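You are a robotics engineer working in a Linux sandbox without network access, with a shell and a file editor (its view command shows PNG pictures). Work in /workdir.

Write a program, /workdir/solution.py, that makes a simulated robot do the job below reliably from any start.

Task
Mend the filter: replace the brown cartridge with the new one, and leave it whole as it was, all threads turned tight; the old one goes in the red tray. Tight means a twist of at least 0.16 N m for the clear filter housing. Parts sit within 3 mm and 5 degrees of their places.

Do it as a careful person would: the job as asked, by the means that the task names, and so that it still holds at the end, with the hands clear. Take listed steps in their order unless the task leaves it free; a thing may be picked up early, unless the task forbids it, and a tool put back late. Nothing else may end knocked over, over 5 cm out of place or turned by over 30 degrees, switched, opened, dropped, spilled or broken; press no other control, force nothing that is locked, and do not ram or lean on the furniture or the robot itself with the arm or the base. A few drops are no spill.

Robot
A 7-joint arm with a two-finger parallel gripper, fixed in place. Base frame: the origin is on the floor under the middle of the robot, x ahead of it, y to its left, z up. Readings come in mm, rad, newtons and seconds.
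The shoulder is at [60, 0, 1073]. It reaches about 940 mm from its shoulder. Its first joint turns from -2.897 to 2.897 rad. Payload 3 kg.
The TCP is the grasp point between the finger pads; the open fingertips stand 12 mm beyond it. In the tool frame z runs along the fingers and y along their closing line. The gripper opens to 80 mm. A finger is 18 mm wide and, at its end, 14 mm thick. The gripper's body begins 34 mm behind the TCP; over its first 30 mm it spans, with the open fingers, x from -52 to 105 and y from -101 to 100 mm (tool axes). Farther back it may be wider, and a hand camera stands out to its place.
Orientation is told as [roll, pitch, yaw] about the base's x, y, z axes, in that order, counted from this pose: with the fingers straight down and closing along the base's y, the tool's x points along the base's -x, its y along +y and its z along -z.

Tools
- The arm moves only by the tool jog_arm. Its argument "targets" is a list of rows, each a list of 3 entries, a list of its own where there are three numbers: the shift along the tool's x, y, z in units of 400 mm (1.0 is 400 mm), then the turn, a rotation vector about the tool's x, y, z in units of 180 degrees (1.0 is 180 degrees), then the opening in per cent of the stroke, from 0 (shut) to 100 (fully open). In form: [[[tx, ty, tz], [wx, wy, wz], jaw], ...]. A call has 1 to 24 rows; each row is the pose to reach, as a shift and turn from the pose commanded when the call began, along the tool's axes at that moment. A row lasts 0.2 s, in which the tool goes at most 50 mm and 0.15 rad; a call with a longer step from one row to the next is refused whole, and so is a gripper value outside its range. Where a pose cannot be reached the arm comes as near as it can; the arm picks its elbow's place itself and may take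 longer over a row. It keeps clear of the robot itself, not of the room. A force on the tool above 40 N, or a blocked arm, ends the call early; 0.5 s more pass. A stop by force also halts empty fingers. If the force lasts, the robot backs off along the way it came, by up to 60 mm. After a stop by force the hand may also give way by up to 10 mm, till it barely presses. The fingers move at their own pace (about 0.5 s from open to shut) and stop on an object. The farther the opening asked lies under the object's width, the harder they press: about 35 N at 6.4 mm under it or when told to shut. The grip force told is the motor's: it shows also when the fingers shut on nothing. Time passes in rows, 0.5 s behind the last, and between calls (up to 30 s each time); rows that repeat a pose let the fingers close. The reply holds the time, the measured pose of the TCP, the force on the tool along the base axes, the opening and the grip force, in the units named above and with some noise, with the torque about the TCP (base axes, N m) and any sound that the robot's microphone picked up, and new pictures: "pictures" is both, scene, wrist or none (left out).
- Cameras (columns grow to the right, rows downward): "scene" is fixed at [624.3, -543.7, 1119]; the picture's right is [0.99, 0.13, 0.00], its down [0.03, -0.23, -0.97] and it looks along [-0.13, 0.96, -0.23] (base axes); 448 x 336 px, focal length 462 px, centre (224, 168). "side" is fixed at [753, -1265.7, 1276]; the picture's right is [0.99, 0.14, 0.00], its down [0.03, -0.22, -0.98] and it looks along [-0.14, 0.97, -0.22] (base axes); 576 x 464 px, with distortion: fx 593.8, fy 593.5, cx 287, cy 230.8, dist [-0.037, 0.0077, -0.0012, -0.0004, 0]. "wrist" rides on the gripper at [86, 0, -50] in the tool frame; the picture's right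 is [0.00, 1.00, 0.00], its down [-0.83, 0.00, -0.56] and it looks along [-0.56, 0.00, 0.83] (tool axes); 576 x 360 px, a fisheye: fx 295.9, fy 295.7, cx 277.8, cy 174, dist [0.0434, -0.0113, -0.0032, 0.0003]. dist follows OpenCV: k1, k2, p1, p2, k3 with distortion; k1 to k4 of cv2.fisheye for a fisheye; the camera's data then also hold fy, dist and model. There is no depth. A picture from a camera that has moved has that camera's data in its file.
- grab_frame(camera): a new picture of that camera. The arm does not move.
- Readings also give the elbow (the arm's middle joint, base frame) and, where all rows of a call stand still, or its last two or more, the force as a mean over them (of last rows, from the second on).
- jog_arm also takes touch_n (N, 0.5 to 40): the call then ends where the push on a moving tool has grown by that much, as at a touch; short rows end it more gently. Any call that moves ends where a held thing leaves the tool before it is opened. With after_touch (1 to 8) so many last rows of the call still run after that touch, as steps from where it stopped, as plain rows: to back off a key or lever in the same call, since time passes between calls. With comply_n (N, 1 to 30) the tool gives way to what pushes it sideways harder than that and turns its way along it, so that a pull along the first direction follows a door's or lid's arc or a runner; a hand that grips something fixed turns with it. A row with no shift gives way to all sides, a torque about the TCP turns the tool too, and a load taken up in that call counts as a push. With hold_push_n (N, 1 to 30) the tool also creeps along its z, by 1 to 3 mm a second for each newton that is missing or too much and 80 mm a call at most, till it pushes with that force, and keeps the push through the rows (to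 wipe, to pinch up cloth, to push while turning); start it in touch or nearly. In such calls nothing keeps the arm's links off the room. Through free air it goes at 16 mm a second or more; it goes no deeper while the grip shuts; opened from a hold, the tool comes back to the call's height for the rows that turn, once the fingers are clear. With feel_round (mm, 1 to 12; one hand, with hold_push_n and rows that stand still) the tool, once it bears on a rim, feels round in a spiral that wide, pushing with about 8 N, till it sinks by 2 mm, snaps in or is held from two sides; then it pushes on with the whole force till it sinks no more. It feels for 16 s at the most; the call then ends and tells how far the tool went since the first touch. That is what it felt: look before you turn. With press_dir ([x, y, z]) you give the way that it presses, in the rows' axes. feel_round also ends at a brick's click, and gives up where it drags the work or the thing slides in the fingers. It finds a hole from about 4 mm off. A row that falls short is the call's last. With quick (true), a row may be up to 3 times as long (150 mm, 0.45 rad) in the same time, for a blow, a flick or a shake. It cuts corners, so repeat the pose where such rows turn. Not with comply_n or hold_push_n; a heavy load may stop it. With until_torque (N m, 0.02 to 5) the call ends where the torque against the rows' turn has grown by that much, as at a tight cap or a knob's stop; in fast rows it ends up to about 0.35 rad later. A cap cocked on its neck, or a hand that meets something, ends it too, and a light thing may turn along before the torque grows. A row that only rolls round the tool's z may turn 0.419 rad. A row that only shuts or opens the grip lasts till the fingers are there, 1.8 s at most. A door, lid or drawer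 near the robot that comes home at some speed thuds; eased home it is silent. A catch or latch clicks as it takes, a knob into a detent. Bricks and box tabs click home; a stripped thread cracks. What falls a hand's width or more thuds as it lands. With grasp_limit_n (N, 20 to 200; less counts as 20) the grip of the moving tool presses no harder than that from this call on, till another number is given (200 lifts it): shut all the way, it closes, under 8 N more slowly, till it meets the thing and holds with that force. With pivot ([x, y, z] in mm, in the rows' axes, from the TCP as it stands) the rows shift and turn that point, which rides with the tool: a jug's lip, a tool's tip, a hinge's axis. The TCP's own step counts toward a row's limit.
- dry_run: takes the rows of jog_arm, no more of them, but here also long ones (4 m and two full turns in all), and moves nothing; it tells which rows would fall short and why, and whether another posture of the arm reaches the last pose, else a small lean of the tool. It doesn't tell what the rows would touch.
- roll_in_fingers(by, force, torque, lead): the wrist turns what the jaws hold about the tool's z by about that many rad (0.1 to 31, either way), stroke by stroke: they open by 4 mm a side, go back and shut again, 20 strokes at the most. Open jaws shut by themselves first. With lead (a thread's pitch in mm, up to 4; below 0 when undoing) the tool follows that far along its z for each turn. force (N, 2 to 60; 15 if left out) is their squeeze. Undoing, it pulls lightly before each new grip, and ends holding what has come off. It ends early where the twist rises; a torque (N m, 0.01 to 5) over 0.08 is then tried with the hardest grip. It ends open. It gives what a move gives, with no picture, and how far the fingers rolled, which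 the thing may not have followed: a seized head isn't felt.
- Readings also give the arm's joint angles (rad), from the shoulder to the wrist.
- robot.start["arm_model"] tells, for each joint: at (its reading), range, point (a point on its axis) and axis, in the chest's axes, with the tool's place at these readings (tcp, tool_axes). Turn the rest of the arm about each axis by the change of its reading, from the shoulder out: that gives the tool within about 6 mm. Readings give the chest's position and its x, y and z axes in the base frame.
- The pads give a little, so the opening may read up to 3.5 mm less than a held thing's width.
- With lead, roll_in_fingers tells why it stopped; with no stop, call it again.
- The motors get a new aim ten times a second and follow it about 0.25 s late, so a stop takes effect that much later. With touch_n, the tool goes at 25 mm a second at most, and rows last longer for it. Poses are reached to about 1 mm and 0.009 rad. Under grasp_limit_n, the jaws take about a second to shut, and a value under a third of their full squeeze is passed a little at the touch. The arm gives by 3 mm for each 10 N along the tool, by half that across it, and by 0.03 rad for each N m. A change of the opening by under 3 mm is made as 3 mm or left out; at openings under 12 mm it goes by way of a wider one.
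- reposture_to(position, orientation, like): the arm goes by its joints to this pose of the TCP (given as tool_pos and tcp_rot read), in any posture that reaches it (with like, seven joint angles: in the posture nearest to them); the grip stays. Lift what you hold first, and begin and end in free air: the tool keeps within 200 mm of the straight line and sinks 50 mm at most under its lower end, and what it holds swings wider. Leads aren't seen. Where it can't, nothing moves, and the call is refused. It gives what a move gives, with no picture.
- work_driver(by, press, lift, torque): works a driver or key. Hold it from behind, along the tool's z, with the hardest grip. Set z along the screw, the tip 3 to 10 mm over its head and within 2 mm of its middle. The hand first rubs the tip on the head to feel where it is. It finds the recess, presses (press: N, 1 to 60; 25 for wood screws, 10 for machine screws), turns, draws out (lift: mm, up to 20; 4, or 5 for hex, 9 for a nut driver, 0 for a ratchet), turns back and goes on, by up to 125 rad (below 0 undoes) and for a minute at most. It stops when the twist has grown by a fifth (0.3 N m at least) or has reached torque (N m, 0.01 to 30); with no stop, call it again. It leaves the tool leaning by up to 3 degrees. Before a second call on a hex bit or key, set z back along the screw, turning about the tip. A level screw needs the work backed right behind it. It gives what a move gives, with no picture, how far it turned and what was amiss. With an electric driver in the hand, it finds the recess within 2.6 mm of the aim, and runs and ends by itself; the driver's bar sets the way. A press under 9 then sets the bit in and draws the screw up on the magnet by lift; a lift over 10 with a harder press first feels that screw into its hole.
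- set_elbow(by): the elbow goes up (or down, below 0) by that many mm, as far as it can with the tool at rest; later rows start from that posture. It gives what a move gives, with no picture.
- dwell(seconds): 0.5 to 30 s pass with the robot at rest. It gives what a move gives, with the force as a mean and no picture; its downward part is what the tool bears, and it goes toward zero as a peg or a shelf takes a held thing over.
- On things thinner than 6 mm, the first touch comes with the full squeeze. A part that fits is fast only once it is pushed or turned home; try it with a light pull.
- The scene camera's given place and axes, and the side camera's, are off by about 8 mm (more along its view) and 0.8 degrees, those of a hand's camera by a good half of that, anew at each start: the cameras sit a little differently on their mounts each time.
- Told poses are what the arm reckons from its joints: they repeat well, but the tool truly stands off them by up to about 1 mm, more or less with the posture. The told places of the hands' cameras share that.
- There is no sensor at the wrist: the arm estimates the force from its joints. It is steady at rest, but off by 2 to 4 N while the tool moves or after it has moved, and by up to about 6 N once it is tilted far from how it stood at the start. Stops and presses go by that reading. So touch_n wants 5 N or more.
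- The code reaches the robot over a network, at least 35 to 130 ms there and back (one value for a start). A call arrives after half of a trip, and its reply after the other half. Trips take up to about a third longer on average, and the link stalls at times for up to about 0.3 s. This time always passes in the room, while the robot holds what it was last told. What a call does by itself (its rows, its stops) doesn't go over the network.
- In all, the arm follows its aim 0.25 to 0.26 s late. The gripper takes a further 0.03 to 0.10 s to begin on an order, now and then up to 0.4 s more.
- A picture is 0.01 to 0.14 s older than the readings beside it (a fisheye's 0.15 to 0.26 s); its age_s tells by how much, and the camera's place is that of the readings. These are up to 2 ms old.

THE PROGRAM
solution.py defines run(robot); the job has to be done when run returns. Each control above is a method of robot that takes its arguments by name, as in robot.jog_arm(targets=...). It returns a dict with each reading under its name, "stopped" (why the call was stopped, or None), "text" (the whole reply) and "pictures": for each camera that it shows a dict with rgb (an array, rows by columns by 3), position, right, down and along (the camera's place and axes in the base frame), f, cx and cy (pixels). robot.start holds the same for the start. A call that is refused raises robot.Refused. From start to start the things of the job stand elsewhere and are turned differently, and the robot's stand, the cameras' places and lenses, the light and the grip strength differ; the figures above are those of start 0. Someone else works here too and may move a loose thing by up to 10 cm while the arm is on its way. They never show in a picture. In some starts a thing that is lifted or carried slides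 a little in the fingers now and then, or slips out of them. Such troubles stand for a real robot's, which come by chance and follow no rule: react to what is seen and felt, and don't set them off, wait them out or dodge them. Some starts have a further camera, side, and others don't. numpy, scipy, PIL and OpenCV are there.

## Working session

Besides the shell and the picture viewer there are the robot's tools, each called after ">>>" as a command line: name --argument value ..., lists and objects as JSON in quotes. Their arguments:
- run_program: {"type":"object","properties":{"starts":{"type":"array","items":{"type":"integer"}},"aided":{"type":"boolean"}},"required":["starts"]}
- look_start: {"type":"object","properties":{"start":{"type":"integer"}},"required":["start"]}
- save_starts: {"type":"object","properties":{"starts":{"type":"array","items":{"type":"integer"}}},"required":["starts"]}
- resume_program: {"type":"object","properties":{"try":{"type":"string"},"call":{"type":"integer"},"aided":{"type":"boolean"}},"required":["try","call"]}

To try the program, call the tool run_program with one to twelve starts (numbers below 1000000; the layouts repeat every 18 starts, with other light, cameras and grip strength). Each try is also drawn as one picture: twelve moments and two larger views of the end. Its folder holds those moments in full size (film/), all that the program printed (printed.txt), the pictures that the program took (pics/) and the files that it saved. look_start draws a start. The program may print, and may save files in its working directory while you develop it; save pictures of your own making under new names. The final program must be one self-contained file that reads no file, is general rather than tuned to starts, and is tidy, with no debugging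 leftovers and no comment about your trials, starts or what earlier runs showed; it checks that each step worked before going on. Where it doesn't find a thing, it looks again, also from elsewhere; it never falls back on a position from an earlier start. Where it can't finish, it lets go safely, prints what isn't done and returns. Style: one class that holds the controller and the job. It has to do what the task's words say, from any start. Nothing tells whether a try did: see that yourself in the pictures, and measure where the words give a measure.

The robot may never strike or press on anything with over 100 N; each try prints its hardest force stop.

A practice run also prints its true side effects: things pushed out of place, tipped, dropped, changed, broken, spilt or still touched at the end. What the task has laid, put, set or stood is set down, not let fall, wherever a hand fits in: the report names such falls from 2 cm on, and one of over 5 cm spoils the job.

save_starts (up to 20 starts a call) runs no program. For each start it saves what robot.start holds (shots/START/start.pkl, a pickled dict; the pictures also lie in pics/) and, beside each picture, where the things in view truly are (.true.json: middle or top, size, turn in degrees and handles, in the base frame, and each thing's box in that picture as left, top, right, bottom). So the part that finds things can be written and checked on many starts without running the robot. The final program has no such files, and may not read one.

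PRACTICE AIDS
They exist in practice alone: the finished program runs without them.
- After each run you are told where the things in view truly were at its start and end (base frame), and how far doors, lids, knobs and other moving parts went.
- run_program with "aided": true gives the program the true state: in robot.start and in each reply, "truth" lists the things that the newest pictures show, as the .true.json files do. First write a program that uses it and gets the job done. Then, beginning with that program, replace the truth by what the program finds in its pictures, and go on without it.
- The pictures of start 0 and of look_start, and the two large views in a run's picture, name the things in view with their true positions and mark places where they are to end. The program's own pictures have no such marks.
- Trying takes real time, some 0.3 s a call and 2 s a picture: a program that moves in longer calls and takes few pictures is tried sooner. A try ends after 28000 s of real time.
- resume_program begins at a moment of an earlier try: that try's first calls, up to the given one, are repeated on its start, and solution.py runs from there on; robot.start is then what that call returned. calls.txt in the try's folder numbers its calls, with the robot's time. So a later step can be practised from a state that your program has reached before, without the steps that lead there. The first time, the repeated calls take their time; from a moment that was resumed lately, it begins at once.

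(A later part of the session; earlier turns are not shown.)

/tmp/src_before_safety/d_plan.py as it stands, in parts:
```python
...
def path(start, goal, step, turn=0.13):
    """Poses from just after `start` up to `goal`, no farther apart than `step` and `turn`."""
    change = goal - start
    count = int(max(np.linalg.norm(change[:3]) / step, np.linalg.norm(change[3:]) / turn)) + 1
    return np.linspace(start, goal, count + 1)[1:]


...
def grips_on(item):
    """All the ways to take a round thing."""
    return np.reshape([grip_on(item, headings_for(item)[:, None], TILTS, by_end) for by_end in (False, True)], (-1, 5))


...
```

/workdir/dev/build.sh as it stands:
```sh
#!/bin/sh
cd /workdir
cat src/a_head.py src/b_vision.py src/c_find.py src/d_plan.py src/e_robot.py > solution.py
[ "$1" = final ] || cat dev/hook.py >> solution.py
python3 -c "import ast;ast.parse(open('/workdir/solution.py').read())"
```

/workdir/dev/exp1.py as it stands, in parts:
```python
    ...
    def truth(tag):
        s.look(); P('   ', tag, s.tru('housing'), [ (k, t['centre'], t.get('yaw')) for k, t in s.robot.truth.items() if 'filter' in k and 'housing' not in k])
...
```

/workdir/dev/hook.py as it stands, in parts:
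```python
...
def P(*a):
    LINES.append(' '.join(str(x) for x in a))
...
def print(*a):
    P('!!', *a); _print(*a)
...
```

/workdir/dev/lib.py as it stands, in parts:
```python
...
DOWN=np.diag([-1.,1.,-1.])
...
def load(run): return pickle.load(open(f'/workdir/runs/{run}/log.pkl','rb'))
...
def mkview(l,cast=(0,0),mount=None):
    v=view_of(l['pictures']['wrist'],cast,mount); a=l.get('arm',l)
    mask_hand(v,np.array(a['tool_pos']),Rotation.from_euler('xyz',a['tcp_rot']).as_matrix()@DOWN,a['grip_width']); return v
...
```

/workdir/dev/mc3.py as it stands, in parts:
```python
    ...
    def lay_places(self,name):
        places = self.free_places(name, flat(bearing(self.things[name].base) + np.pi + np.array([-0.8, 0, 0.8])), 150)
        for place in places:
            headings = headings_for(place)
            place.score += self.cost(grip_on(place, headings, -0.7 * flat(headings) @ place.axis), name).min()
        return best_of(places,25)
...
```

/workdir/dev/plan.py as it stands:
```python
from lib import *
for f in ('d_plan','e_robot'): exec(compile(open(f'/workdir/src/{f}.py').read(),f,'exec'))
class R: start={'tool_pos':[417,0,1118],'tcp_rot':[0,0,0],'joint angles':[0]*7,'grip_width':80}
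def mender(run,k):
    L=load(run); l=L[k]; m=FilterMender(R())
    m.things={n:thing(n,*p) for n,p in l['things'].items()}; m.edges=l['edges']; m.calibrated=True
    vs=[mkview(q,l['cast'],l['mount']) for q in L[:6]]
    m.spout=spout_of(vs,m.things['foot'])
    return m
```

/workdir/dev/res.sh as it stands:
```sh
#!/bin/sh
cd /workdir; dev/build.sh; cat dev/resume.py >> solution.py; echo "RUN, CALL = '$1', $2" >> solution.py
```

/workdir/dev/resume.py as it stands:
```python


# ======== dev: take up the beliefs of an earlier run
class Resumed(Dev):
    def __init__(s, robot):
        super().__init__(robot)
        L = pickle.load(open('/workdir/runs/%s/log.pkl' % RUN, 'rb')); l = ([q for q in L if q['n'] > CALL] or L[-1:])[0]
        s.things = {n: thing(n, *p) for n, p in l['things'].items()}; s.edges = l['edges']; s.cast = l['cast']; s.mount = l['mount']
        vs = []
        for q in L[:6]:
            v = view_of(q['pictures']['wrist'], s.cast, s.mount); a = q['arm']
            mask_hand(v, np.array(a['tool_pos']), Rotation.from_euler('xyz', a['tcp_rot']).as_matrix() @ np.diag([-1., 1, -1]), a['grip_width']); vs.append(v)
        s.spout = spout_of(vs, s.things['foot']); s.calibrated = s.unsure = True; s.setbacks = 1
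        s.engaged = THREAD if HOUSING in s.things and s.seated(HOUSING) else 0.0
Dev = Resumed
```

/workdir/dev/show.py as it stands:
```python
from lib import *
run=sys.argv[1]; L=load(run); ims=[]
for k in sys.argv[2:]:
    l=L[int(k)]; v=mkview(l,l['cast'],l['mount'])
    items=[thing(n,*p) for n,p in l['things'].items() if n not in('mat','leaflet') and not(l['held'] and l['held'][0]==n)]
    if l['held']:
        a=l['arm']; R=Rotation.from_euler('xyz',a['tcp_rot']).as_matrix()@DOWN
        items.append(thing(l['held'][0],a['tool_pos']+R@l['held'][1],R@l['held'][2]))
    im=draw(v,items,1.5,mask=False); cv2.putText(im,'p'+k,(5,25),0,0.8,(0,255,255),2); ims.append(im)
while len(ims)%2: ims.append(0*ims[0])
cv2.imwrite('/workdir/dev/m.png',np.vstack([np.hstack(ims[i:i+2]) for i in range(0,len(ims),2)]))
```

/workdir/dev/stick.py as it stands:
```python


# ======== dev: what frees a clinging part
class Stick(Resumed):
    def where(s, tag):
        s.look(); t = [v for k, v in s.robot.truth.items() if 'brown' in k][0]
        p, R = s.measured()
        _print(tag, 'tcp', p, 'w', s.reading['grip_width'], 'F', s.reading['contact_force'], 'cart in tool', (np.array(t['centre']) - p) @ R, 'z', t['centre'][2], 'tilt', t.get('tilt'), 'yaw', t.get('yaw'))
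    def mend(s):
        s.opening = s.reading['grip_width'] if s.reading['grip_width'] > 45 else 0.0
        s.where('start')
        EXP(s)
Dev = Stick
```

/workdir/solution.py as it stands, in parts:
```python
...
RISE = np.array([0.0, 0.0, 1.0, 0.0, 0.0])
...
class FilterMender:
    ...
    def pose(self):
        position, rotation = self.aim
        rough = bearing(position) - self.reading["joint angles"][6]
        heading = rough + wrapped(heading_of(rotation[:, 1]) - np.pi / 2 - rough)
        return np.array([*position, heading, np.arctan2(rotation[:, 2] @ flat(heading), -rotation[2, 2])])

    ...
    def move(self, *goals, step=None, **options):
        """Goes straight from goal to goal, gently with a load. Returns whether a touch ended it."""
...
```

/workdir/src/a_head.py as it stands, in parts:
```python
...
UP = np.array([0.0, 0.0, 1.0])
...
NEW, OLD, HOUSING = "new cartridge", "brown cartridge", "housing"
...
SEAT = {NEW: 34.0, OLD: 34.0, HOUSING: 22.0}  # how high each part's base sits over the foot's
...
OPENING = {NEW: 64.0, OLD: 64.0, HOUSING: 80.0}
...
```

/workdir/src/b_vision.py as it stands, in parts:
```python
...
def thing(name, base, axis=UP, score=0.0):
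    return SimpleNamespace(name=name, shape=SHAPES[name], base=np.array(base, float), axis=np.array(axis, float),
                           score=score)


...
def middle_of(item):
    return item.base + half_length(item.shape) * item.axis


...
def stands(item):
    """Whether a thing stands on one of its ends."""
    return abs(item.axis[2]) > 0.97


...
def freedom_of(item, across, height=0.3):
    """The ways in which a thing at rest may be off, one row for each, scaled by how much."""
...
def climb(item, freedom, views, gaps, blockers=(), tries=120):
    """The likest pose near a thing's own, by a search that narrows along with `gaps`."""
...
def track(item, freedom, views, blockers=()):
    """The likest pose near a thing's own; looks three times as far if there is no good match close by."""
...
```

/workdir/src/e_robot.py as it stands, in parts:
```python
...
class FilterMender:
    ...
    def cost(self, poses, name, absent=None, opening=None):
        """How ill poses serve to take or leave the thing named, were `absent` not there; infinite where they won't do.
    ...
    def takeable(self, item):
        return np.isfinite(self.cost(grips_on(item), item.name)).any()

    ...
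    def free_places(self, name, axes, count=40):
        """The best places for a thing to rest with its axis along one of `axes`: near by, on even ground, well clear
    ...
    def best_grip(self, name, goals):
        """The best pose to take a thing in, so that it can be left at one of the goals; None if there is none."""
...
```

View /workdir/runs/058_start260/film.png

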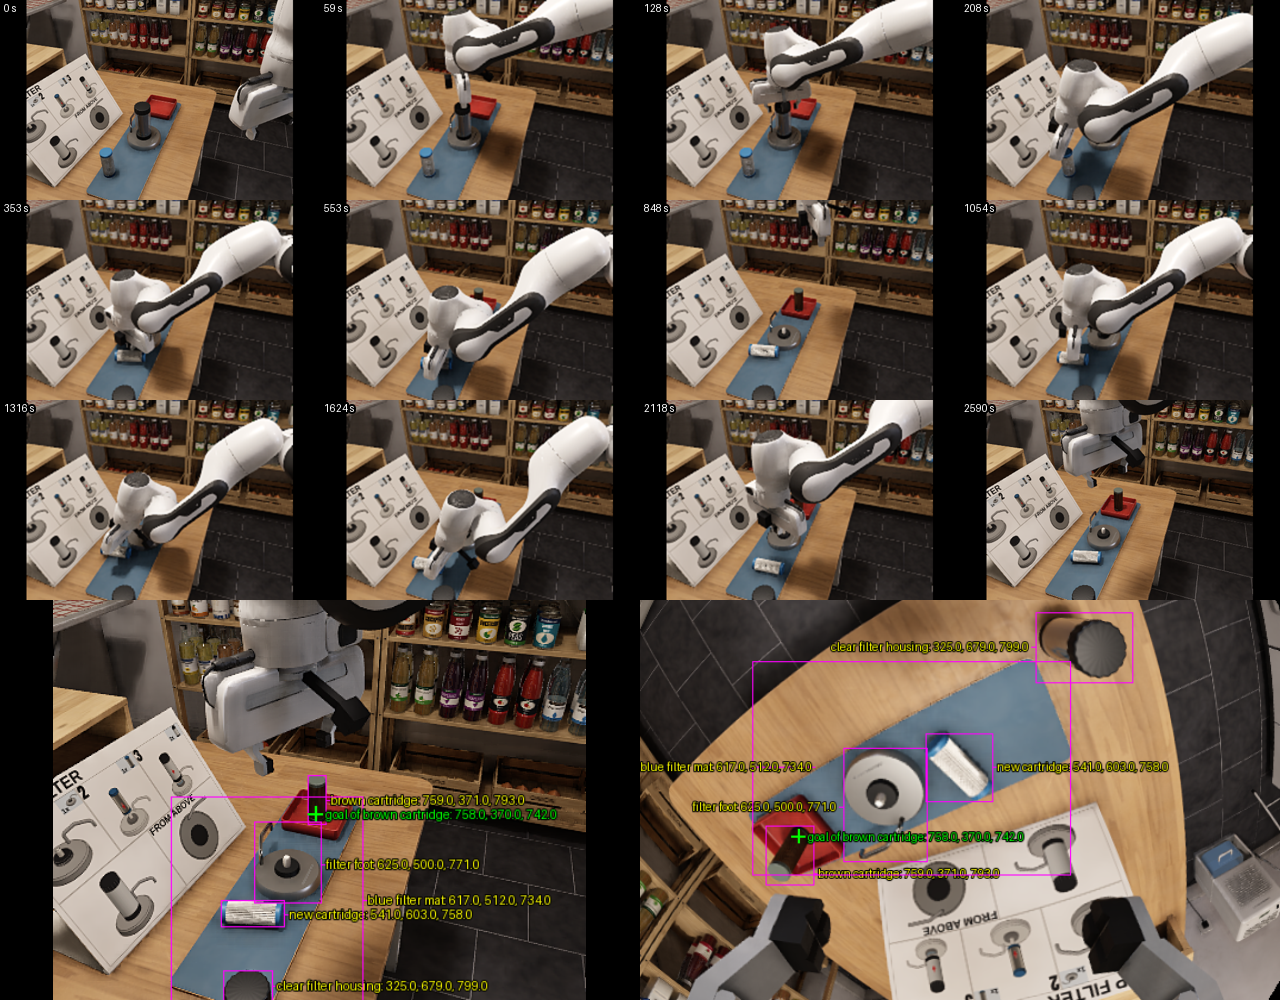

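```bash
cd /workdir && cat dev/p9.py dev/lib.py | head -80; grep -v "^  #" runs/058_start260/trace.txt | sed -n '38,62p' | cut -c1-200; cd dev; python3 show.py 058_start260 17 18 19 20
```

```text
from mc3 import *
for run in ('045_start222','045_start225','045_start229','045_start230'):
    m=mender(run,6)
    class Stop(Exception): pass
    def lf(pose): print(run,pose.round(2),np.round(posture(pose),2)); raise Stop
    m.look_from=lf
    try: m.tell_ends(NEW)
    except Stop: pass
    print([ (p.base.round(),round(p.score,2)) for p in m.free_places(HOUSING,[UP])[:2]])
import pickle,glob,os,sys,time
import numpy as np, cv2
for f in ('a_head','b_vision','c_find'): exec(compile(open(f'/workdir/src/{f}.py').read(),f,'exec'))
DOWN=np.diag([-1.,1.,-1.])
np.set_printoptions(precision=2,suppress=True,linewidth=200)
def load(run): return pickle.load(open(f'/workdir/runs/{run}/log.pkl','rb'))
def tr(L,name):
    for l in L[::-1]:
        for t in l.get('truth',[]):
            if name in t['name'] and 'centre' in t: return t
def mkview(l,cast=(0,0),mount=None):
    v=view_of(l['pictures']['wrist'],cast,mount); a=l.get('arm',l)
    mask_hand(v,np.array(a['tool_pos']),Rotation.from_euler('xyz',a['tcp_rot']).as_matrix()@DOWN,a['grip_width']); return v
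def draw(v,items,k=2,box=None,g=0.7,mask=True):
    im=(255*(np.clip(v.rgb,0,255)/255)**g)[:,:,::-1].astype(np.uint8).copy()
    if mask: im[v.usable<0.5]=im[v.usable<0.5]//2+np.array([60,0,60],np.uint8)
    im=cv2.resize(im,None,fx=k,fy=k,interpolation=cv2.INTER_CUBIC)
    for it in items:
        others=[o for o in items if o is not it and not isinstance(o.shape,Plate)]
        for c,P,N,D in outline(it.shape,it.base[None],it.axis[None],v.eye,10):
            ok=(D[0]>0)&in_sight(v,P[0],others)
            for q in project(v,P[0][ok]):
                cv2.circle(im,tuple(int(x) for x in np.round(((q+.5)*k-.5)*8)),8,(0,255,0),-1,cv2.LINE_AA,3)
    if box: im=im[int(box[1]*k):int(box[3]*k),int(box[0]*k):int(box[2]*k)]
    return im
import json
TT=json.load(open('/workdir/dev/truth.json'))
def true(s):
    T=TT[str(s%18)]; H=T['clear filter housing']; u=flat(np.radians(H['yaw'])); v=np.cross(UP,u); f=np.array([*H['centre'][:2],738.])
    return SimpleNamespace(u=u,v=v,foot=f,mat=f+5*v,tray=np.array([*T['red tray'].get('top',T['red tray'].get('centre'))[:2],768.]),new=T.get('new cartridge'))
> carry foot cpu 16
!! Setback: the new cartridge slipped out of the fingers.
> review cpu 16
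   note False p19 foot [562.12 581.18 765.65] [0. 0. 1.] 0.12 true [624.0, 498.0, 771.0] tilt 0 yaw -44.0
   note True p19 foot [610.24 503.89 765.94] [0. 0. 1.] 0.84 true [624.0, 498.0, 771.0] tilt 0 yaw -44.0
   note True p19 tray [755.19 367.81 768.94] [0.71 0.71 0.  ] 0.97 true [757.0, 368.0, 753.0] tilt 0 yaw -45.0
   note True p19 housing [323.33 680.46 800.34] [0. 0. 1.] 0.77 true [325.0, 679.0, 799.0] tilt 0 yaw -18.0
> locate new cartridge cpu 17
   note True p19 new cartridge [510.05 578.97 761.42] [0.5  0.87 0.01] 0.97 true [512.0, 579.0, 758.0] tilt 90 yaw 150.0
   note True p19 brown cartridge [757.54 369.76 794.44] [0. 0. 1.] 0.76 true [758.0, 370.0, 793.0] tilt 0 yaw -44.0
> tell_ends new cartridge cpu 20
   note True p20 new cartridge [510.3  579.66 759.21] [ 0.49  0.87 -0.02] 0.88 true [512.0, 579.0, 758.0] tilt 90 yaw 150.0
   ends new cartridge [510.3  579.66 759.21] [-0.49 -0.87  0.02] 0.00 true [512.0, 579.0, 758.0] tilt 90 yaw 150.0
> fit_part new cartridge cpu 21
> stand_up new cartridge cpu 21
> shove new cartridge cpu 25
> review cpu 26
   note True p23 foot [610.49 503.91 765.87] [0. 0. 1.] 0.83 true [624.0, 498.0, 771.0] tilt 0 yaw -44.0
   note True p23 tray [755.11 367.76 768.9 ] [0.71 0.71 0.  ] 0.97 true [757.0, 368.0, 753.0] tilt 0 yaw -45.0
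   note True p23 housing [323.4  680.34 800.36] [0. 0. 1.] 0.78 true [325.0, 679.0, 799.0] tilt 0 yaw -18.0
   note True p23 new cartridge [496.02 586.45 759.87] [-0.5  -0.87 -0.01] 0.97 true [498.0, 587.0, 758.0] tilt 90 yaw 151.0
   note True p23 brown cartridge [757.96 369.7  794.34] [0. 0. 1.] 0.78 true [758.0, 370.0, 793.0] tilt 0 yaw -44.0
> fit_part new cartridge cpu 26
> stand_up new cartridge cpu 26
> shove new cartridge cpu 31
```

View /workdir/dev/m.png

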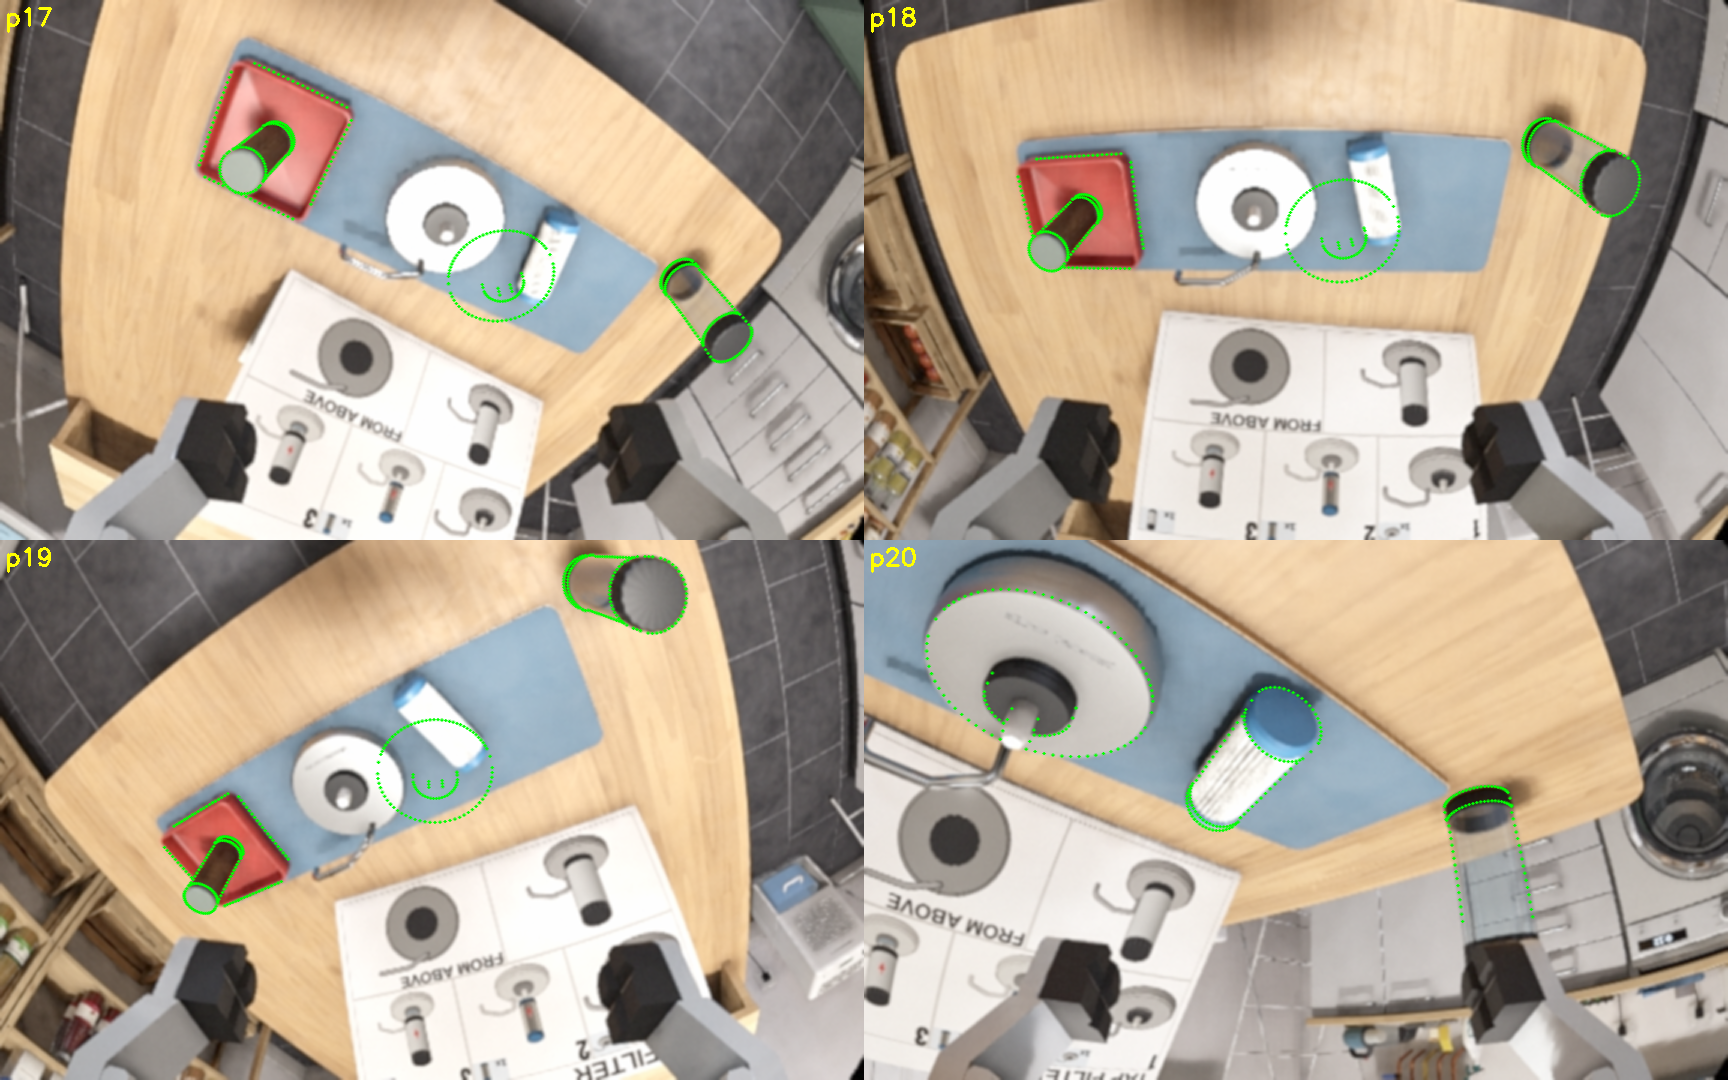

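```bash
cd /workdir/dev && cat mc3.py; cat > p10.py <<'EOF'
from mc3 import *
m=mender('058_start260',21)
print({k:(v.base.round(),v.axis.round(2)) for k,v in m.things.items()})
it=m.things[NEW]
print('takeable',m.takeable(it))
g=grips_on(it); c=m.cost(g,NEW); print(np.c_[g,c][np.isfinite(c)])
fp=m.free_places(NEW,[UP]); print('free',len(fp),[(p.base.round(),round(p.score,2)) for p in fp[:5]])
print(m.best_grip(NEW,fp))
lp=m.lay_places(NEW); print('lay',len(lp)); 
for p in lp: print(middle_of(p).round(),p.axis.round(2),round(p.score,2))
print(m.best_grip(NEW,lp))
EOF
python3 p10.py
```

```text
# lying / upside-down parts anywhere on the table: how many grips does it take to stand them up? (planning only)
from plan import *
from multiprocessing import Pool
LAY=pickle.load(open('layouts.pkl','rb'))
def sim(m,name):
    out=[]
    for n in range(4):
        it=m.things[name]
        if it.axis[2]>0.97: return out
        goals=m.free_places(name,[UP]); grip=m.best_grip(name,goals)
        if grip is None:
            goals=m.lay_places(name); grip=m.best_grip(name,goals)
        if grip is None: return out+[None]
        held=in_tool(it,grip[:3],rotation_of(grip)); c,pose,goal=m.best_placing(held,goals,grip[3])
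        out.append((grip,pose)); m.things[name]=thing(name,goal.base,goal.axis)
    return out+[None]
if not hasattr(FilterMender,'lay_places'):
    def lay_places(self,name):
        places = self.free_places(name, flat(bearing(self.things[name].base) + np.pi + np.array([-0.8, 0, 0.8])), 150)
        for place in places:
            headings = headings_for(place)
            place.score += self.cost(grip_on(place, headings, -0.7 * flat(headings) @ place.axis), name).min()
        return best_of(places,25)
    FilterMender.lay_places=lay_places
def one(k):
    l=LAY[k]; rng=np.random.default_rng(k); line=[]; res=[]
    for j in range(6):
        name=(HOUSING,NEW)[j%2]
        m=FilterMender(R()); m.things={n:thing(n,*p) for n,p in l['things'].items() if n not in SEAT}; m.edges=l['edges']; m.spout=l['spout']
        if name==HOUSING: m.things[NEW]=m.seat(NEW)
        F=m.things['foot'].base; r=SHAPES[name][0].radius; h=half_length(SHAPES[name])
        for _ in range(500):
            ax=flat(rng.uniform(-3.2,3.2)); p=F+l['u']*rng.uniform(-330,100)+l['v']*rng.uniform(-180,100); p[2]=m.ground(p)+r
            it=thing(name,p-h*ax,ax)
            if distance_to(it,m.obstacles(name)).min()>5 and m.margin(p)>20: break
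        m.things[name]=it; tk=m.takeable(it); o=sim(m,name)
        s='-' if not tk else 'X%d'%(len(o)-1) if o[-1] is None else str(len(o)); res.append(s)
        line.append('%s%3.0f/%4.1f:%-2s'%(name[0],np.linalg.norm((p-SHOULDER)[:2]),wrapped(heading_of(-ax)-bearing(p)),s))
    return '%2d '%k+' '.join(line),res
if __name__=='__main__':
    import collections
    with Pool(os.cpu_count()) as P: r=P.map(one,list(LAY))
    for x in r: print(x[0])
    print(collections.Counter(sum([x[1] for x in r],[])))
{'mat': (array([615., 510., 739.]), array([-0.71,  0.71,  0.  ])), 'brown cartridge': (array([758., 370., 743.]), array([0., 0., 1.])), 'housing': (array([323., 680., 731.]), array([0., 0., 1.])), 'leaflet': (array([753., 748., 863.]), array([ 0.63, -0.77,  0.  ])), 'tray': (array([755., 368., 769.]), array([0.71, 0.71, 0.  ])), 'foot': (array([610., 504., 739.]), array([0., 0., 1.])), 'new cartridge': (array([523., 632., 758.]), array([-0.49, -0.87,  0.02]))}
takeable True
[[497.79 586.78 762.21   1.05   0.     0.91]
 [497.79 586.78 762.21   1.05   0.15   1.11]
 [497.79 586.78 762.21   1.05  -0.15   1.46]
 [489.44 572.1  762.64   1.05   0.3    1.36]
 [497.79 586.78 762.21   4.2    0.     1.07]
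 [497.79 586.78 762.21   4.2    0.15   1.61]
 [497.79 586.78 762.21   4.2   -0.15   1.27]
 [489.44 572.1  762.64   4.2   -0.3    1.52]
 [482.22 559.41 763.     1.05   0.     0.9 ]
 [482.22 559.41 763.     1.05   0.15   0.96]
 [482.22 559.41 763.     1.05   0.3    1.3 ]
 [482.22 559.41 763.     4.2    0.     1.06]
 [482.22 559.41 763.     4.2   -0.15   1.12]
 [482.22 559.41 763.     4.2   -0.3    1.46]]
free 40 [(array([465., 600., 739.]), np.float64(0.81)), (array([485., 600., 739.]), np.float64(0.88)), (array([465., 620., 739.]), np.float64(0.95)), (array([445., 620., 739.]), np.float64(0.98)), (array([485., 620., 739.]), np.float64(1.01))]
None
lay 25
[485. 640. 759.] [-0.99  0.16 -0.  ] inf
[485. 640. 759.] [ 0.62 -0.79 -0.  ] inf
[465. 640. 759.] [ 0.62 -0.79 -0.  ] inf
[465. 640. 759.] [-0.99  0.16 -0.  ] inf
[485. 640. 759.] [-0.85  0.53 -0.  ] inf
[465. 640. 759.] [-0.85  0.53 -0.  ] inf
[485. 620. 759.] [-0.99  0.16 -0.  ] inf
[485. 620. 759.] [ 0.62 -0.79 -0.  ] inf
[485. 620. 759.] [-0.85  0.53 -0.  ] inf
[485. 660. 759.] [ 0.62 -0.79 -0.  ] inf
[485. 660. 759.] [-0.99  0.16 -0.  ] inf
[485. 660. 759.] [-0.85  0.53 -0.  ] inf
[465. 660. 759.] [ 0.62 -0.79 -0.  ] inf
[505. 640. 759.] [-0.99  0.16 -0.  ] inf
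[505. 640. 759.] [ 0.62 -0.79 -0.  ] inf
[465. 660. 759.] [-0.99  0.16 -0.  ] inf
[465. 660. 759.] [-0.85  0.53 -0.  ] inf
[505. 640. 759.] [-0.85  0.53 -0.  ] inf
[505. 620. 759.] [-0.99  0.16 -0.  ] inf
[505. 620. 759.] [ 0.62 -0.79 -0.  ] inf
[505. 620. 759.] [-0.85  0.53 -0.  ] inf
[505. 600. 759.] [-0.99  0.16 -0.  ] inf
[505. 600. 759.] [ 0.62 -0.79 -0.  ] inf
[505. 600. 759.] [-0.85  0.53 -0.  ] inf
[525. 620. 759.] [-0.99  0.16 -0.  ] inf
None
```

```bash
cd /workdir && for f in runs/*/trace.txt; do if ! grep -q "SHIFTED" $f; then n=$(grep -c "not where it was" $f); if [ $n -gt 0 ]; then echo "== $f $n"; grep -v "^  #" $f | grep -B3 -m1 "not where it was" | cut -c1-170; fi; fi; done | head -150
```

```text
== runs/018_start1/trace.txt 3
> fit_part housing
> approach housing 1.0464020846522066 0.0
   find False housing [433.24 645.28 800.  ] [0. 0. 1.] 0.55 true [435.0, 646.0, 799.0] tilt 0 yaw 5.0
!! Setback: the housing is not where it was.
== runs/020_start2/trace.txt 5
   note True p26 housing [1076.78  320.47  764.12] [0.56 0.82 0.1 ] 0.55 true [296.0, 331.0, 29.0] tilt 90 yaw -68.0
> tell_ends housing cpu 28
   note False p27 housing [1088.14  296.33  764.39] [0.57 0.78 0.26] 0.23 true [296.0, 331.0, 29.0] tilt 90 yaw -68.0
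!! Setback: the housing is not where it was.
== runs/025_start113/trace.txt 4
   note True p23 brown cartridge [685.49 293.54 793.65] [0. 0. 1.] 0.82 true [685.0, 295.0, 793.0] tilt 0 yaw -48.0
> tell_ends housing cpu 22
   note False p24 housing [1178.7   389.01  766.73] [ 0.71  0.69 -0.14] 0.27 true [46.0, 437.0, 29.0] tilt 90 yaw 94.0
!! Setback: the housing is not where it was.
== runs/025_start118/trace.txt 2
> approach housing 2.28 -0.15 cpu 28
   note True p22 housing [372.65 649.12 770.63] [ 0.66 -0.75  0.02] 0.83 true [368.0, 652.0, 767.0] tilt 90 yaw 42.0
   note False p23 housing [374.56 648.18 767.7 ] [ 0.68 -0.73  0.06] 0.36 true [368.0, 652.0, 767.0] tilt 90 yaw 42.0
!! Setback: the housing is not where it was.
== runs/025_start119/trace.txt 1
> approach housing -0.99 -0.6 cpu 23
   note True p25 housing [709.53 260.79 763.65] [ 0.53 -0.85 -0.02] 0.89 true [710.0, 261.0, 763.0] tilt 93 yaw 35.0
   note True p26 housing [712.91 264.08 763.72] [ 0.45 -0.89 -0.09] 0.42 true [710.0, 261.0, 763.0] tilt 93 yaw 35.0
!! Setback: the housing is not where it was.
== runs/026_start121/trace.txt 7
   note True p17 housing [1117.22  317.95  779.74] [0.4  0.9  0.16] 0.63 true [616.0, 288.0, 29.0] tilt 90 yaw -129.0
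> tell_ends housing cpu 28
   note False p18 housing [1119.31  316.4   782.43] [0.43 0.89 0.15] 0.18 true [616.0, 288.0, 29.0] tilt 90 yaw -129.0
!! Setback: the housing is not where it was.
== runs/027_start139/trace.txt 4
   note True p13 new cartridge [720.15 495.86 751.03] [-0.85  0.53 -0.04] 0.63 true [-287.0, 443.0, 20.0] tilt 90 yaw 83.0
> tell_ends new cartridge cpu 16
   note False p14 new cartridge [712.39 490.59 751.84] [-0.66  0.75  0.  ] 0.39 true [-287.0, 443.0, 20.0] tilt 90 yaw 83.0
!! Setback: the new cartridge is not where it was.
== runs/029_start140/trace.txt 8
   ends new cartridge [548.39 140.75 750.95] [-1.   -0.02 -0.01] 0.00 true [548.0, 141.0, 750.0] tilt 90 yaw -89.0
!! before new cartridge [548.39 140.75 750.95] [-1.   -0.02 -0.01] 0.00 true [548.0, 141.0, 750.0] tilt 90 yaw -89.0
> roll_out new cartridge cpu 8
!! Setback: the new cartridge is not where it was.
== runs/029_start150/trace.txt 8
   ends new cartridge [238.35 519.18 749.76] [-0.71 -0.7   0.02] 0.00 true [240.0, 521.0, 750.0] tilt 90 yaw -45.0
!! before new cartridge [238.35 519.18 749.76] [-0.71 -0.7   0.02] 0.00 true [240.0, 521.0, 750.0] tilt 90 yaw -45.0
> roll_out new cartridge cpu 8
!! Setback: the new cartridge is not where it was.
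== runs/029_start157/trace.txt 8
   ends new cartridge [356.75 554.92 751.13] [-0.79 -0.62  0.02] 0.00 true [359.0, 557.0, 750.0] tilt 90 yaw 128.0
!! before new cartridge [356.75 554.92 751.13] [-0.79 -0.62  0.02] 0.00 true [359.0, 557.0, 750.0] tilt 90 yaw 128.0
> roll_out new cartridge cpu 8
!! Setback: the new cartridge is not where it was.
== runs/030_start140/trace.txt 1
!! after new cartridge [551.32  36.07 751.51] [-1.   -0.02  0.  ] 0.88 true [552.0, 36.0, 750.0] tilt 90 yaw 91.0
!! before new cartridge [551.32  36.07 751.51] [-1.   -0.02  0.  ] 0.88 true [552.0, 36.0, 750.0] tilt 90 yaw 91.0
> roll_out new cartridge cpu 12
!! Setback: the new cartridge is not where it was.
== runs/030_start157/trace.txt 1
!! after new cartridge [384.3  521.71 752.94] [-0.77 -0.63  0.03] 0.77 true [385.0, 523.0, 750.0] tilt 90 yaw 128.0
!! before new cartridge [384.3  521.71 752.94] [-0.77 -0.63  0.03] 0.77 true [385.0, 523.0, 750.0] tilt 90 yaw 128.0
> roll_out new cartridge cpu 11
!! Setback: the new cartridge is not where it was.
== runs/031_start171/trace.txt 1
> stand_up new cartridge cpu 11
> approach new cartridge cpu 13
   note False p7 new cartridge [484.59 669.83 745.5 ] [0.71 0.68 0.19] 0.24 true [562.0, 656.0, 750.0] tilt 90 yaw -105.0
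!! Setback: the new cartridge is not where it was.
== runs/036_start20/trace.txt 1
> approach housing cpu 17
   note True p19 housing [430.36 568.71 807.56] [0. 0. 1.] 0.78 true [430.0, 564.0, 807.0] tilt 0 yaw 23.0
   note True p20 housing [425.46 583.02 807.43] [0. 0. 1.] 0.59 true [430.0, 564.0, 807.0] tilt 0 yaw 23.0
!! Setback: the housing is not where it was.
== runs/045_start225/trace.txt 1
> stand_up housing cpu 28
> approach housing cpu 28
   note True p27 housing [380.26 558.39 766.41] [-0.81  0.59  0.07] 0.83 true [382.0, 559.0, 767.0] tilt 90 yaw 56.0
!! Setback: the housing is not where it was.
== runs/045_start230/trace.txt 1
> stand_up new cartridge cpu 13
> approach new cartridge cpu 14
   note False p10 new cartridge [692.34 136.96 759.26] [-0.26  0.96  0.06] 0.24 true [719.0, 50.0, 758.0] tilt 90 yaw 143.0
!! Setback: the new cartridge is not where it was.
== runs/053_start238/trace.txt 7
   note True p19 brown cartridge [463.3  436.17 753.43] [-0.98  0.16 -0.1 ] 0.66 true [469.0, 433.0, 823.0] tilt 0 yaw -46.0
> tell_ends housing cpu 55
   note False p20 housing [-16.27 765.97 799.73] [0. 0. 1.] 0.08 true [305.0, 365.0, 799.0] tilt 0 yaw -26.0
!! Setback: the housing is not where it was.
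== runs/055_start238/trace.txt 1
> get_bearings cpu 1
> locate leaflet cpu 3
   note True p9 leaflet [ 973.82 -647.74  991.64] [0.71 0.71 0.  ] 0.61 
!! Setback: the housing's top is not where it was seen.
== runs/058_start250/trace.txt 6
> bin_old cpu 36
> approach brown cartridge cpu 36
   note False p32 brown cartridge [737.33   2.58 769.83] [ 0.64  0.77 -0.09] 0.24 true [1372.0, -1003.0, 20.0] tilt 90 yaw 135.0
!! Setback: the brown cartridge is not where it was.
```

```bash
cd /workdir/dev && cat plan.py lay.py sub.py land.py
```

```text
from lib import *
for f in ('d_plan','e_robot'): exec(compile(open(f'/workdir/src/{f}.py').read(),f,'exec'))
class R: start={'tool_pos':[417,0,1118],'tcp_rot':[0,0,0],'joint angles':[0]*7,'grip_width':80}
def mender(run,k):
    L=load(run); l=L[k]; m=FilterMender(R())
    m.things={n:thing(n,*p) for n,p in l['things'].items()}; m.edges=l['edges']; m.calibrated=True
    vs=[mkview(q,l['cast'],l['mount']) for q in L[:6]]
    m.spout=spout_of(vs,m.things['foot'])
    return m
from plan import *
import re
best={}
for d in sorted(glob.glob('/workdir/runs/02[3-9]_start*')+glob.glob('/workdir/runs/031_start*')):
    s=int(d.split('start')[1])
    if os.path.exists(d+'/log.pkl'): best[s%18]=os.path.basename(d)
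out={}
for k in sorted(best):
    L=load(best[k]); i=[j for j,l in enumerate(L) if 'tray' in l['things'] and 'leaflet' in l['things']]
    if not i: print(k,'none'); continue
    m=mender(best[k],i[0]); F=m.things['foot'].base; u=m.things['mat'].axis; u=u*np.sign(u@(m.things['tray'].base-F)); v=np.cross(UP,u)
    S=surface_of(m.things['leaflet']); B=S[S[:,2]<S[:,2].min()+1]; bu,bv=(B-F)@u,(B-F)@v
    r=lambda a,b:np.linalg.norm((F+a*u+b*v-SHOULDER)[:2])
    print(k,best[k],'leaflet u %.0f..%.0f v %.0f..%.0f'%(bu.min(),bu.max(),bv[bu.argmin()],bv[bu.argmax()]),'shoulder u %.0f'%((SHOULDER-F)@u),'r foot %.0f edge %.0f %.0f leaflet %.0f'%(r(0,0),r(-100,111),r(-200,111),r(-150,bv.mean()-14)))
    out[k]=dict(things={n:(i.base,i.axis) for n,i in m.things.items()},edges=m.edges,spout=m.spout,u=u,v=v,lv=bv.mean())
pickle.dump(out,open('layouts.pkl','wb'))
def sub(f,a,b):
    f='/workdir/'+f if '/' in f else '/workdir/src/'+{'a':'a_head','b':'b_vision','c':'c_find','d':'d_plan','e':'e_robot'}[f]+'.py'
    s=open(f).read(); assert s.count(a)==1,(f,s.count(a),a); open(f,'w').write(s.replace(a,b))
import re,glob,sys,numpy as np
for f in sorted(glob.glob('runs/0*_start*/trace.txt')):
    run=f.split('/')[1]
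    if int(run[:3])<int(sys.argv[1]): continue
    L=open(f).read().split('\n'); foot=None
    for i,l in enumerate(L):
        m=re.search(r'mount.*true \[([^\]]*)\] tilt \S+ yaw (\S+)',l)
        if m: foot=np.array(eval(m.group(1))); yaw=np.radians(float(m.group(2)))
        m=re.match(r'!! Setback: the (.*) slipped',l)
        if m and foot is not None:
            name=m.group(1); u=np.array([np.cos(yaw),np.sin(yaw),0]); v=np.cross([0,0,1],u)
            p=[q for q in L[:i] if re.match(r'\s+#\d+ t',q)][-1]; p=np.array(eval(re.search(r'\[([^\]]*)\]',p).group(1)))
            for q in L[i:]:
                k=re.search(r'note \S+ \S+ %s .*true \[([^\]]*)\] tilt (\S+) yaw (\S+)'%name,q)
                if k:
                    t=np.array(eval(k.group(1)))
                    print('%-13s %-6s from u%5.0f v%5.0f z%5.0f  to u%5.0f v%5.0f z%4.0f tilt %s'%(run,name[:5],(p-foot)@u,(p-foot)@v,p[2],(t-foot)@u,(t-foot)@v,t[2],k.group(2))); break
```

```bash
cd /workdir/dev && cat > cling.py <<'EOF'
from plan import *
import re
from multiprocessing import Pool
def one(d):
    run=os.path.basename(d); out=[]
    try: T=open(d+'/trace.txt').read().split('\n'); L=load(run)
    except Exception: return out
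    T=[t for t in T if not t.startswith('  #')]
    for a,b in zip(T,T[1:]):
        m=re.match(r'   note (\S+) p(\d+) (housing|new cartridge|brown cartridge) ',b)
        if a.startswith('   lowered') and m:
            l=L[int(m.group(2))]; name=m.group(3)
            if name not in l['things']: continue
            v=mkview(l,l['cast'],l['mount']); it=thing(name,*l['things'][name])
            Rm=Rotation.from_euler('xyz',l['arm']['tcp_rot']).as_matrix()@DOWN
            bl=[thing(n,*p) for n,p in l['things'].items() if n in SEAT and n!=name or n=='foot']
            stay=track(it,freedom_of(it,2.5),[v],bl)
            aside=(OPENING[name]/2-it.shape[0].radius)*Rm[:,1]
            sc=[track(g,freedom_of(g,1.5,1.5),[v]).score for g in [thing(name,it.base+55*UP+s*aside,it.axis) for s in (-1,1)]]
            sc2=[climb(g,freedom_of(g,1.5,1.5),[v],(5,4,3,2.5)).score for g in [thing(name,it.base+55*UP+s*aside,it.axis) for s in (-1,1)]]
            out.append((run,int(m.group(2)),name,bool(stands(it)),stay.score,np.linalg.norm(middle_of(stay)-middle_of(it)),max(sc),max(sc2)))
    return out
if __name__=='__main__':
    ds=[d for d in sorted(glob.glob('/workdir/runs/0*_start*')) if 36<=int(os.path.basename(d)[:3])<=58]
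    with Pool(2) as P: r=sum(P.map(one,ds),[])
    pickle.dump(r,open('cling.pkl','wb'))
    print(len(r))
    print('highest cling (track)'); [print(x[:4],np.round(x[4:],2)) for x in sorted(r,key=lambda x:x[4]-x[6])[:8]]
    print('highest cling (climb)'); [print(x[:4],np.round(x[4:],2)) for x in sorted(r,key=lambda x:-x[7])[:8]]
    print('farthest'); [print(x[:4],np.round(x[4:],2)) for x in sorted(r,key=lambda x:-x[5])[:16]]
    print('weakest'); [print(x[:4],np.round(x[4:],2)) for x in sorted(r,key=lambda x:x[4])[:10]]
EOF
time python3 cling.py; cd ..; grep -B2 "passed its limit at 67" runs/037_start25/trace.txt | cut -c1-220;  grep -B2 "passed its limit at 53" runs/053_start238/trace.txt | cut -c1-220; grep -B8 -m1 "Setback: stopped" runs/058_start260/trace.txt | cut -c1-260
```

```text
508
highest cling (track)
('058_start250', 16, 'brown cartridge', True) [ 0.51 29.32  0.85  0.85]
('053_start238', 16, 'housing', True) [0.34 2.26 0.55 0.2 ]
('045_start220', 25, 'housing', True) [0.22 2.67 0.27 0.27]
('056_start222', 16, 'housing', True) [0.65 2.63 0.61 0.39]
('058_start251', 24, 'housing', True) [0.2  2.63 0.12 0.12]
('045_start222', 16, 'housing', True) [0.65 2.92 0.56 0.4 ]
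('046_start247', 16, 'housing', True) [0.65 2.42 0.56 0.41]
('058_start258', 16, 'housing', True) [0.6  3.62 0.5  0.37]
highest cling (climb)
('058_start250', 16, 'brown cartridge', True) [ 0.51 29.32  0.85  0.85]
('037_start139', 19, 'new cartridge', False) [0.84 0.38 0.58 0.58]
('036_start28', 10, 'housing', True) [0.8  1.33 0.68 0.55]
('037_start139', 30, 'brown cartridge', True) [0.92 4.62 0.56 0.53]
('037_start25', 10, 'housing', True) [0.84 1.02 0.56 0.53]
('036_start25', 10, 'housing', True) [0.85 1.13 0.53 0.53]
('045_start233', 10, 'housing', True) [0.75 1.34 0.53 0.53]
('045_start230', 9, 'new cartridge', False) [0.91 8.48 0.65 0.52]
farthest
('058_start250', 16, 'brown cartridge', True) [ 0.51 29.32  0.85  0.85]
('057_start14', 12, 'new cartridge', True) [ 0.89 15.74  0.44  0.22]
('038_start214', 14, 'brown cartridge', True) [ 0.77 14.04  0.18  0.09]
('036_start20', 27, 'housing', False) [ 0.92 11.59  0.51  0.28]
('036_start20', 53, 'housing', False) [ 0.75 11.42  0.35  0.22]
('046_start248', 9, 'new cartridge', False) [ 0.87 10.09  0.56  0.43]
('045_start212', 9, 'new cartridge', False) [0.85 9.68 0.45 0.44]
('058_start261', 9, 'new cartridge', False) [0.74 8.76 0.36 0.23]
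('045_start230', 9, 'new cartridge', False) [0.91 8.48 0.65 0.52]
('045_start220', 35, 'housing', True) [0.64 8.25 0.11 0.11]
('036_start33', 21, 'new cartridge', False) [0.73 7.95 0.47 0.24]
('057_start14', 9, 'new cartridge', False) [0.9 7.4 0.5 0.5]
('054_start1054', 40, 'brown cartridge', True) [0.89 7.34 0.38 0.26]
('037_start116', 25, 'housing', False) [0.86 6.65 0.29 0.23]
('058_start258', 20, 'brown cartridge', True) [0.91 6.23 0.52 0.42]
('056_start222', 20, 'brown cartridge', True) [0.91 6.16 0.39 0.39]
weakest
('058_start251', 24, 'housing', True) [0.2  2.63 0.12 0.12]
('045_start220', 25, 'housing', True) [0.22 2.67 0.27 0.27]
('053_start238', 16, 'housing', True) [0.34 2.26 0.55 0.2 ]
('058_start250', 16, 'brown cartridge', True) [ 0.51 29.32  0.85  0.85]
('036_start24', 18, 'housing', True) [0.59 1.75 0.32 0.2 ]
('058_start258', 16, 'housing', True) [0.6  3.62 0.5  0.37]
('037_start139', 26, 'housing', True) [0.63 2.32 0.38 0.35]
('054_start1075', 23, 'housing', True) [0.63 0.7  0.39 0.39]
('045_start220', 35, 'housing', True) [0.64 8.25 0.11 0.11]
('046_start240', 16, 'housing', True) [0.64 1.   0.52 0.41]
   note True p21 brown cartridge [614.69 302.22 794.8 ] [0. 0. 1.] 0.77 true [615.0, 299.0, 793.0] tilt 0 yaw -49.0
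  #136 t258.9 n21  [348.2, 551.4, 842.6] [0.004, -0.007, -0.409] F [-2.6, 0.6, 6.5] Tz -0.06 w 0.0 q [ 1.34  0.56 -0.26  1.94  0.21  0.67  1.36] elb [ 134.  224. 1299.] stopped in row 21: the force on the tool passed its
!! Setback: stopped in row 21: the force on the tool passed its limit at 67 N (the readings are from after the stop); the commanded pose is now the measured one.
  #141 t326.4 n22  [443.2, 330.4, 933.3] [0.002, -0.27, 1.641] F [0.9, -2.7, -0.6] Tz 0.05 w 63.6 q [ 1.18  0.05 -0.49  2.45  0.49  0.54 -1.36] elb [ 130.   67. 1385.]  
  #142 t330.2 n17  [462.7, 438.5, 843.1] [-0.002, -0.152, 3.04] F [1.9, -0.1, 2.1] Tz 0.11 w 63.6 q [ 1.1   0.53 -0.31  1.96  0.39  0.8  -2.51] elb [ 186.  192. 1305.] stopped in row 17: the force on the tool passed its 
!! Setback: stopped in row 17: the force on the tool passed its limit at 53 N (the readings are from after the stop); the commanded pose is now the measured one.
  #410 t823.2 n22  [529.7, 575.8, 934.0] [0.005, 0.281, 2.005] F [-0.9, 0.5, -1.3] Tz -0.17 w 0.0 q [ 0.82  0.89  0.21  1.05 -0.41  1.38 -0.92] elb [ 249.  229. 1208.]  
  #411 t827.2 n17  [584.0, 620.4, 803.6] [0.0, 0.449, -2.916] F [-0.1, 0.6, 1.2] Tz -0.11 w 0.0 q [ 0.72  1.09  0.26  1.18 -0.83  0.66 -1.95] elb [ 284.  225. 1149.]  
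  #412 t830.1 n20 {'touch_n': 6} [583.9, 620.0, 792.3] [0.0, 0.449, -2.916] F [-0.1, 0.5, 1.5] Tz -0.24 w 0.0 q [ 0.72  1.11  0.26  1.16 -0.83  0.65 -1.95] elb [ 285.  227. 1141.] stopped in row 11: the force on the tool changed by as much  
  #413 t832.0 n7 {'hold_push_n': 7, 'press_dir': [-0.43406486967620306, -0.0, 0.9008816175907802]} [579.5, 614.4, 791.9] [-0.004, 0.454, -2.916] F [2.4, 2.6, 6.6] Tz -0.06 w 0.0 q [ 0.72  1.08  0.25  1.22 -0.85  0.62 -1.92] elb [ 285.  224. 1151.]  
  #414 t834.0 n7 {'hold_push_n': 7, 'press_dir': [-0.43856383319624626, 0.0035947905790284854, 0.8986928516979024]} [574.9, 607.0, 792.1] [-0.005, 0.454, -2.918] F [1.7, 3.4, 8.7] Tz -0.12 w 0.0 q [ 0.72  1.05  0.24  1.28 -0.86  0.6  -1.9 ] elb [ 284.  221. 11
  #415 t835.9 n7 {'hold_push_n': 7, 'press_dir': [-0.4385638331962463, 0.004493481483549104, 0.8986888075615341]} [570.7, 599.1, 792.5] [0.0, 0.452, -2.916] F [1.9, 3.8, 6.0] Tz -0.15 w 0.0 q [ 0.71  1.02  0.23  1.33 -0.88  0.58 -1.88] elb [ 284.  217. 1170.] 
  #416 t837.9 n7 {'hold_push_n': 7, 'press_dir': [-0.43676555718456145, -0.0, 0.899575370970804]} [566.0, 591.6, 792.2] [-0.002, 0.452, -2.916] F [2.1, 4.6, 6.0] Tz -0.21 w 0.0 q [ 0.7   0.99  0.23  1.38 -0.89  0.56 -1.85] elb [ 283.  214. 1178.]  
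  #417 t838.6 n12  [565.9, 591.2, 792.3] [0.0, 0.45, -2.916] F [-0.3, 1.4, 0.2] Tz -0.13 w 0.0 q [ 0.7   0.99  0.23  1.38 -0.89  0.56 -1.85] elb [ 283.  214. 1179.] stopped in row 1: the force on the tool passed its limit at  
!! Setback: stopped in row 1: the force on the tool passed its limit at 40 N (the readings are from after the stop); the commanded pose is now the measured one.
real	0m53.365s
user	1m33.045s
sys	0m5.055s
```

```bash
cd /workdir && dev/res.sh 058_start250 110; cat dev/stick.py >> solution.py; cat >> solution.py <<'EOF'
def EXP(s):
    top = s.pose()
    for amp, deep in ((0.1, 4), (0.2, 4), (0.2, 7), (0.3, 7)):
        s.move(top - 70 * RISE, step=2.5, touch_n=6)
        low = s.pose() - deep * RISE
        s.move(*[low + (0, 0, 0, 0, t * amp) for t in (0, 1, -1, 0)], step=1.0); s.where('rock %s %s' % (amp, deep))
        s.move(top, step=25); s.where('up')
        t = [v for k, v in s.robot.truth.items() if 'brown' in k][0]
        if t['centre'][2] < 805: return
EOF
```

```text
(no output)
```

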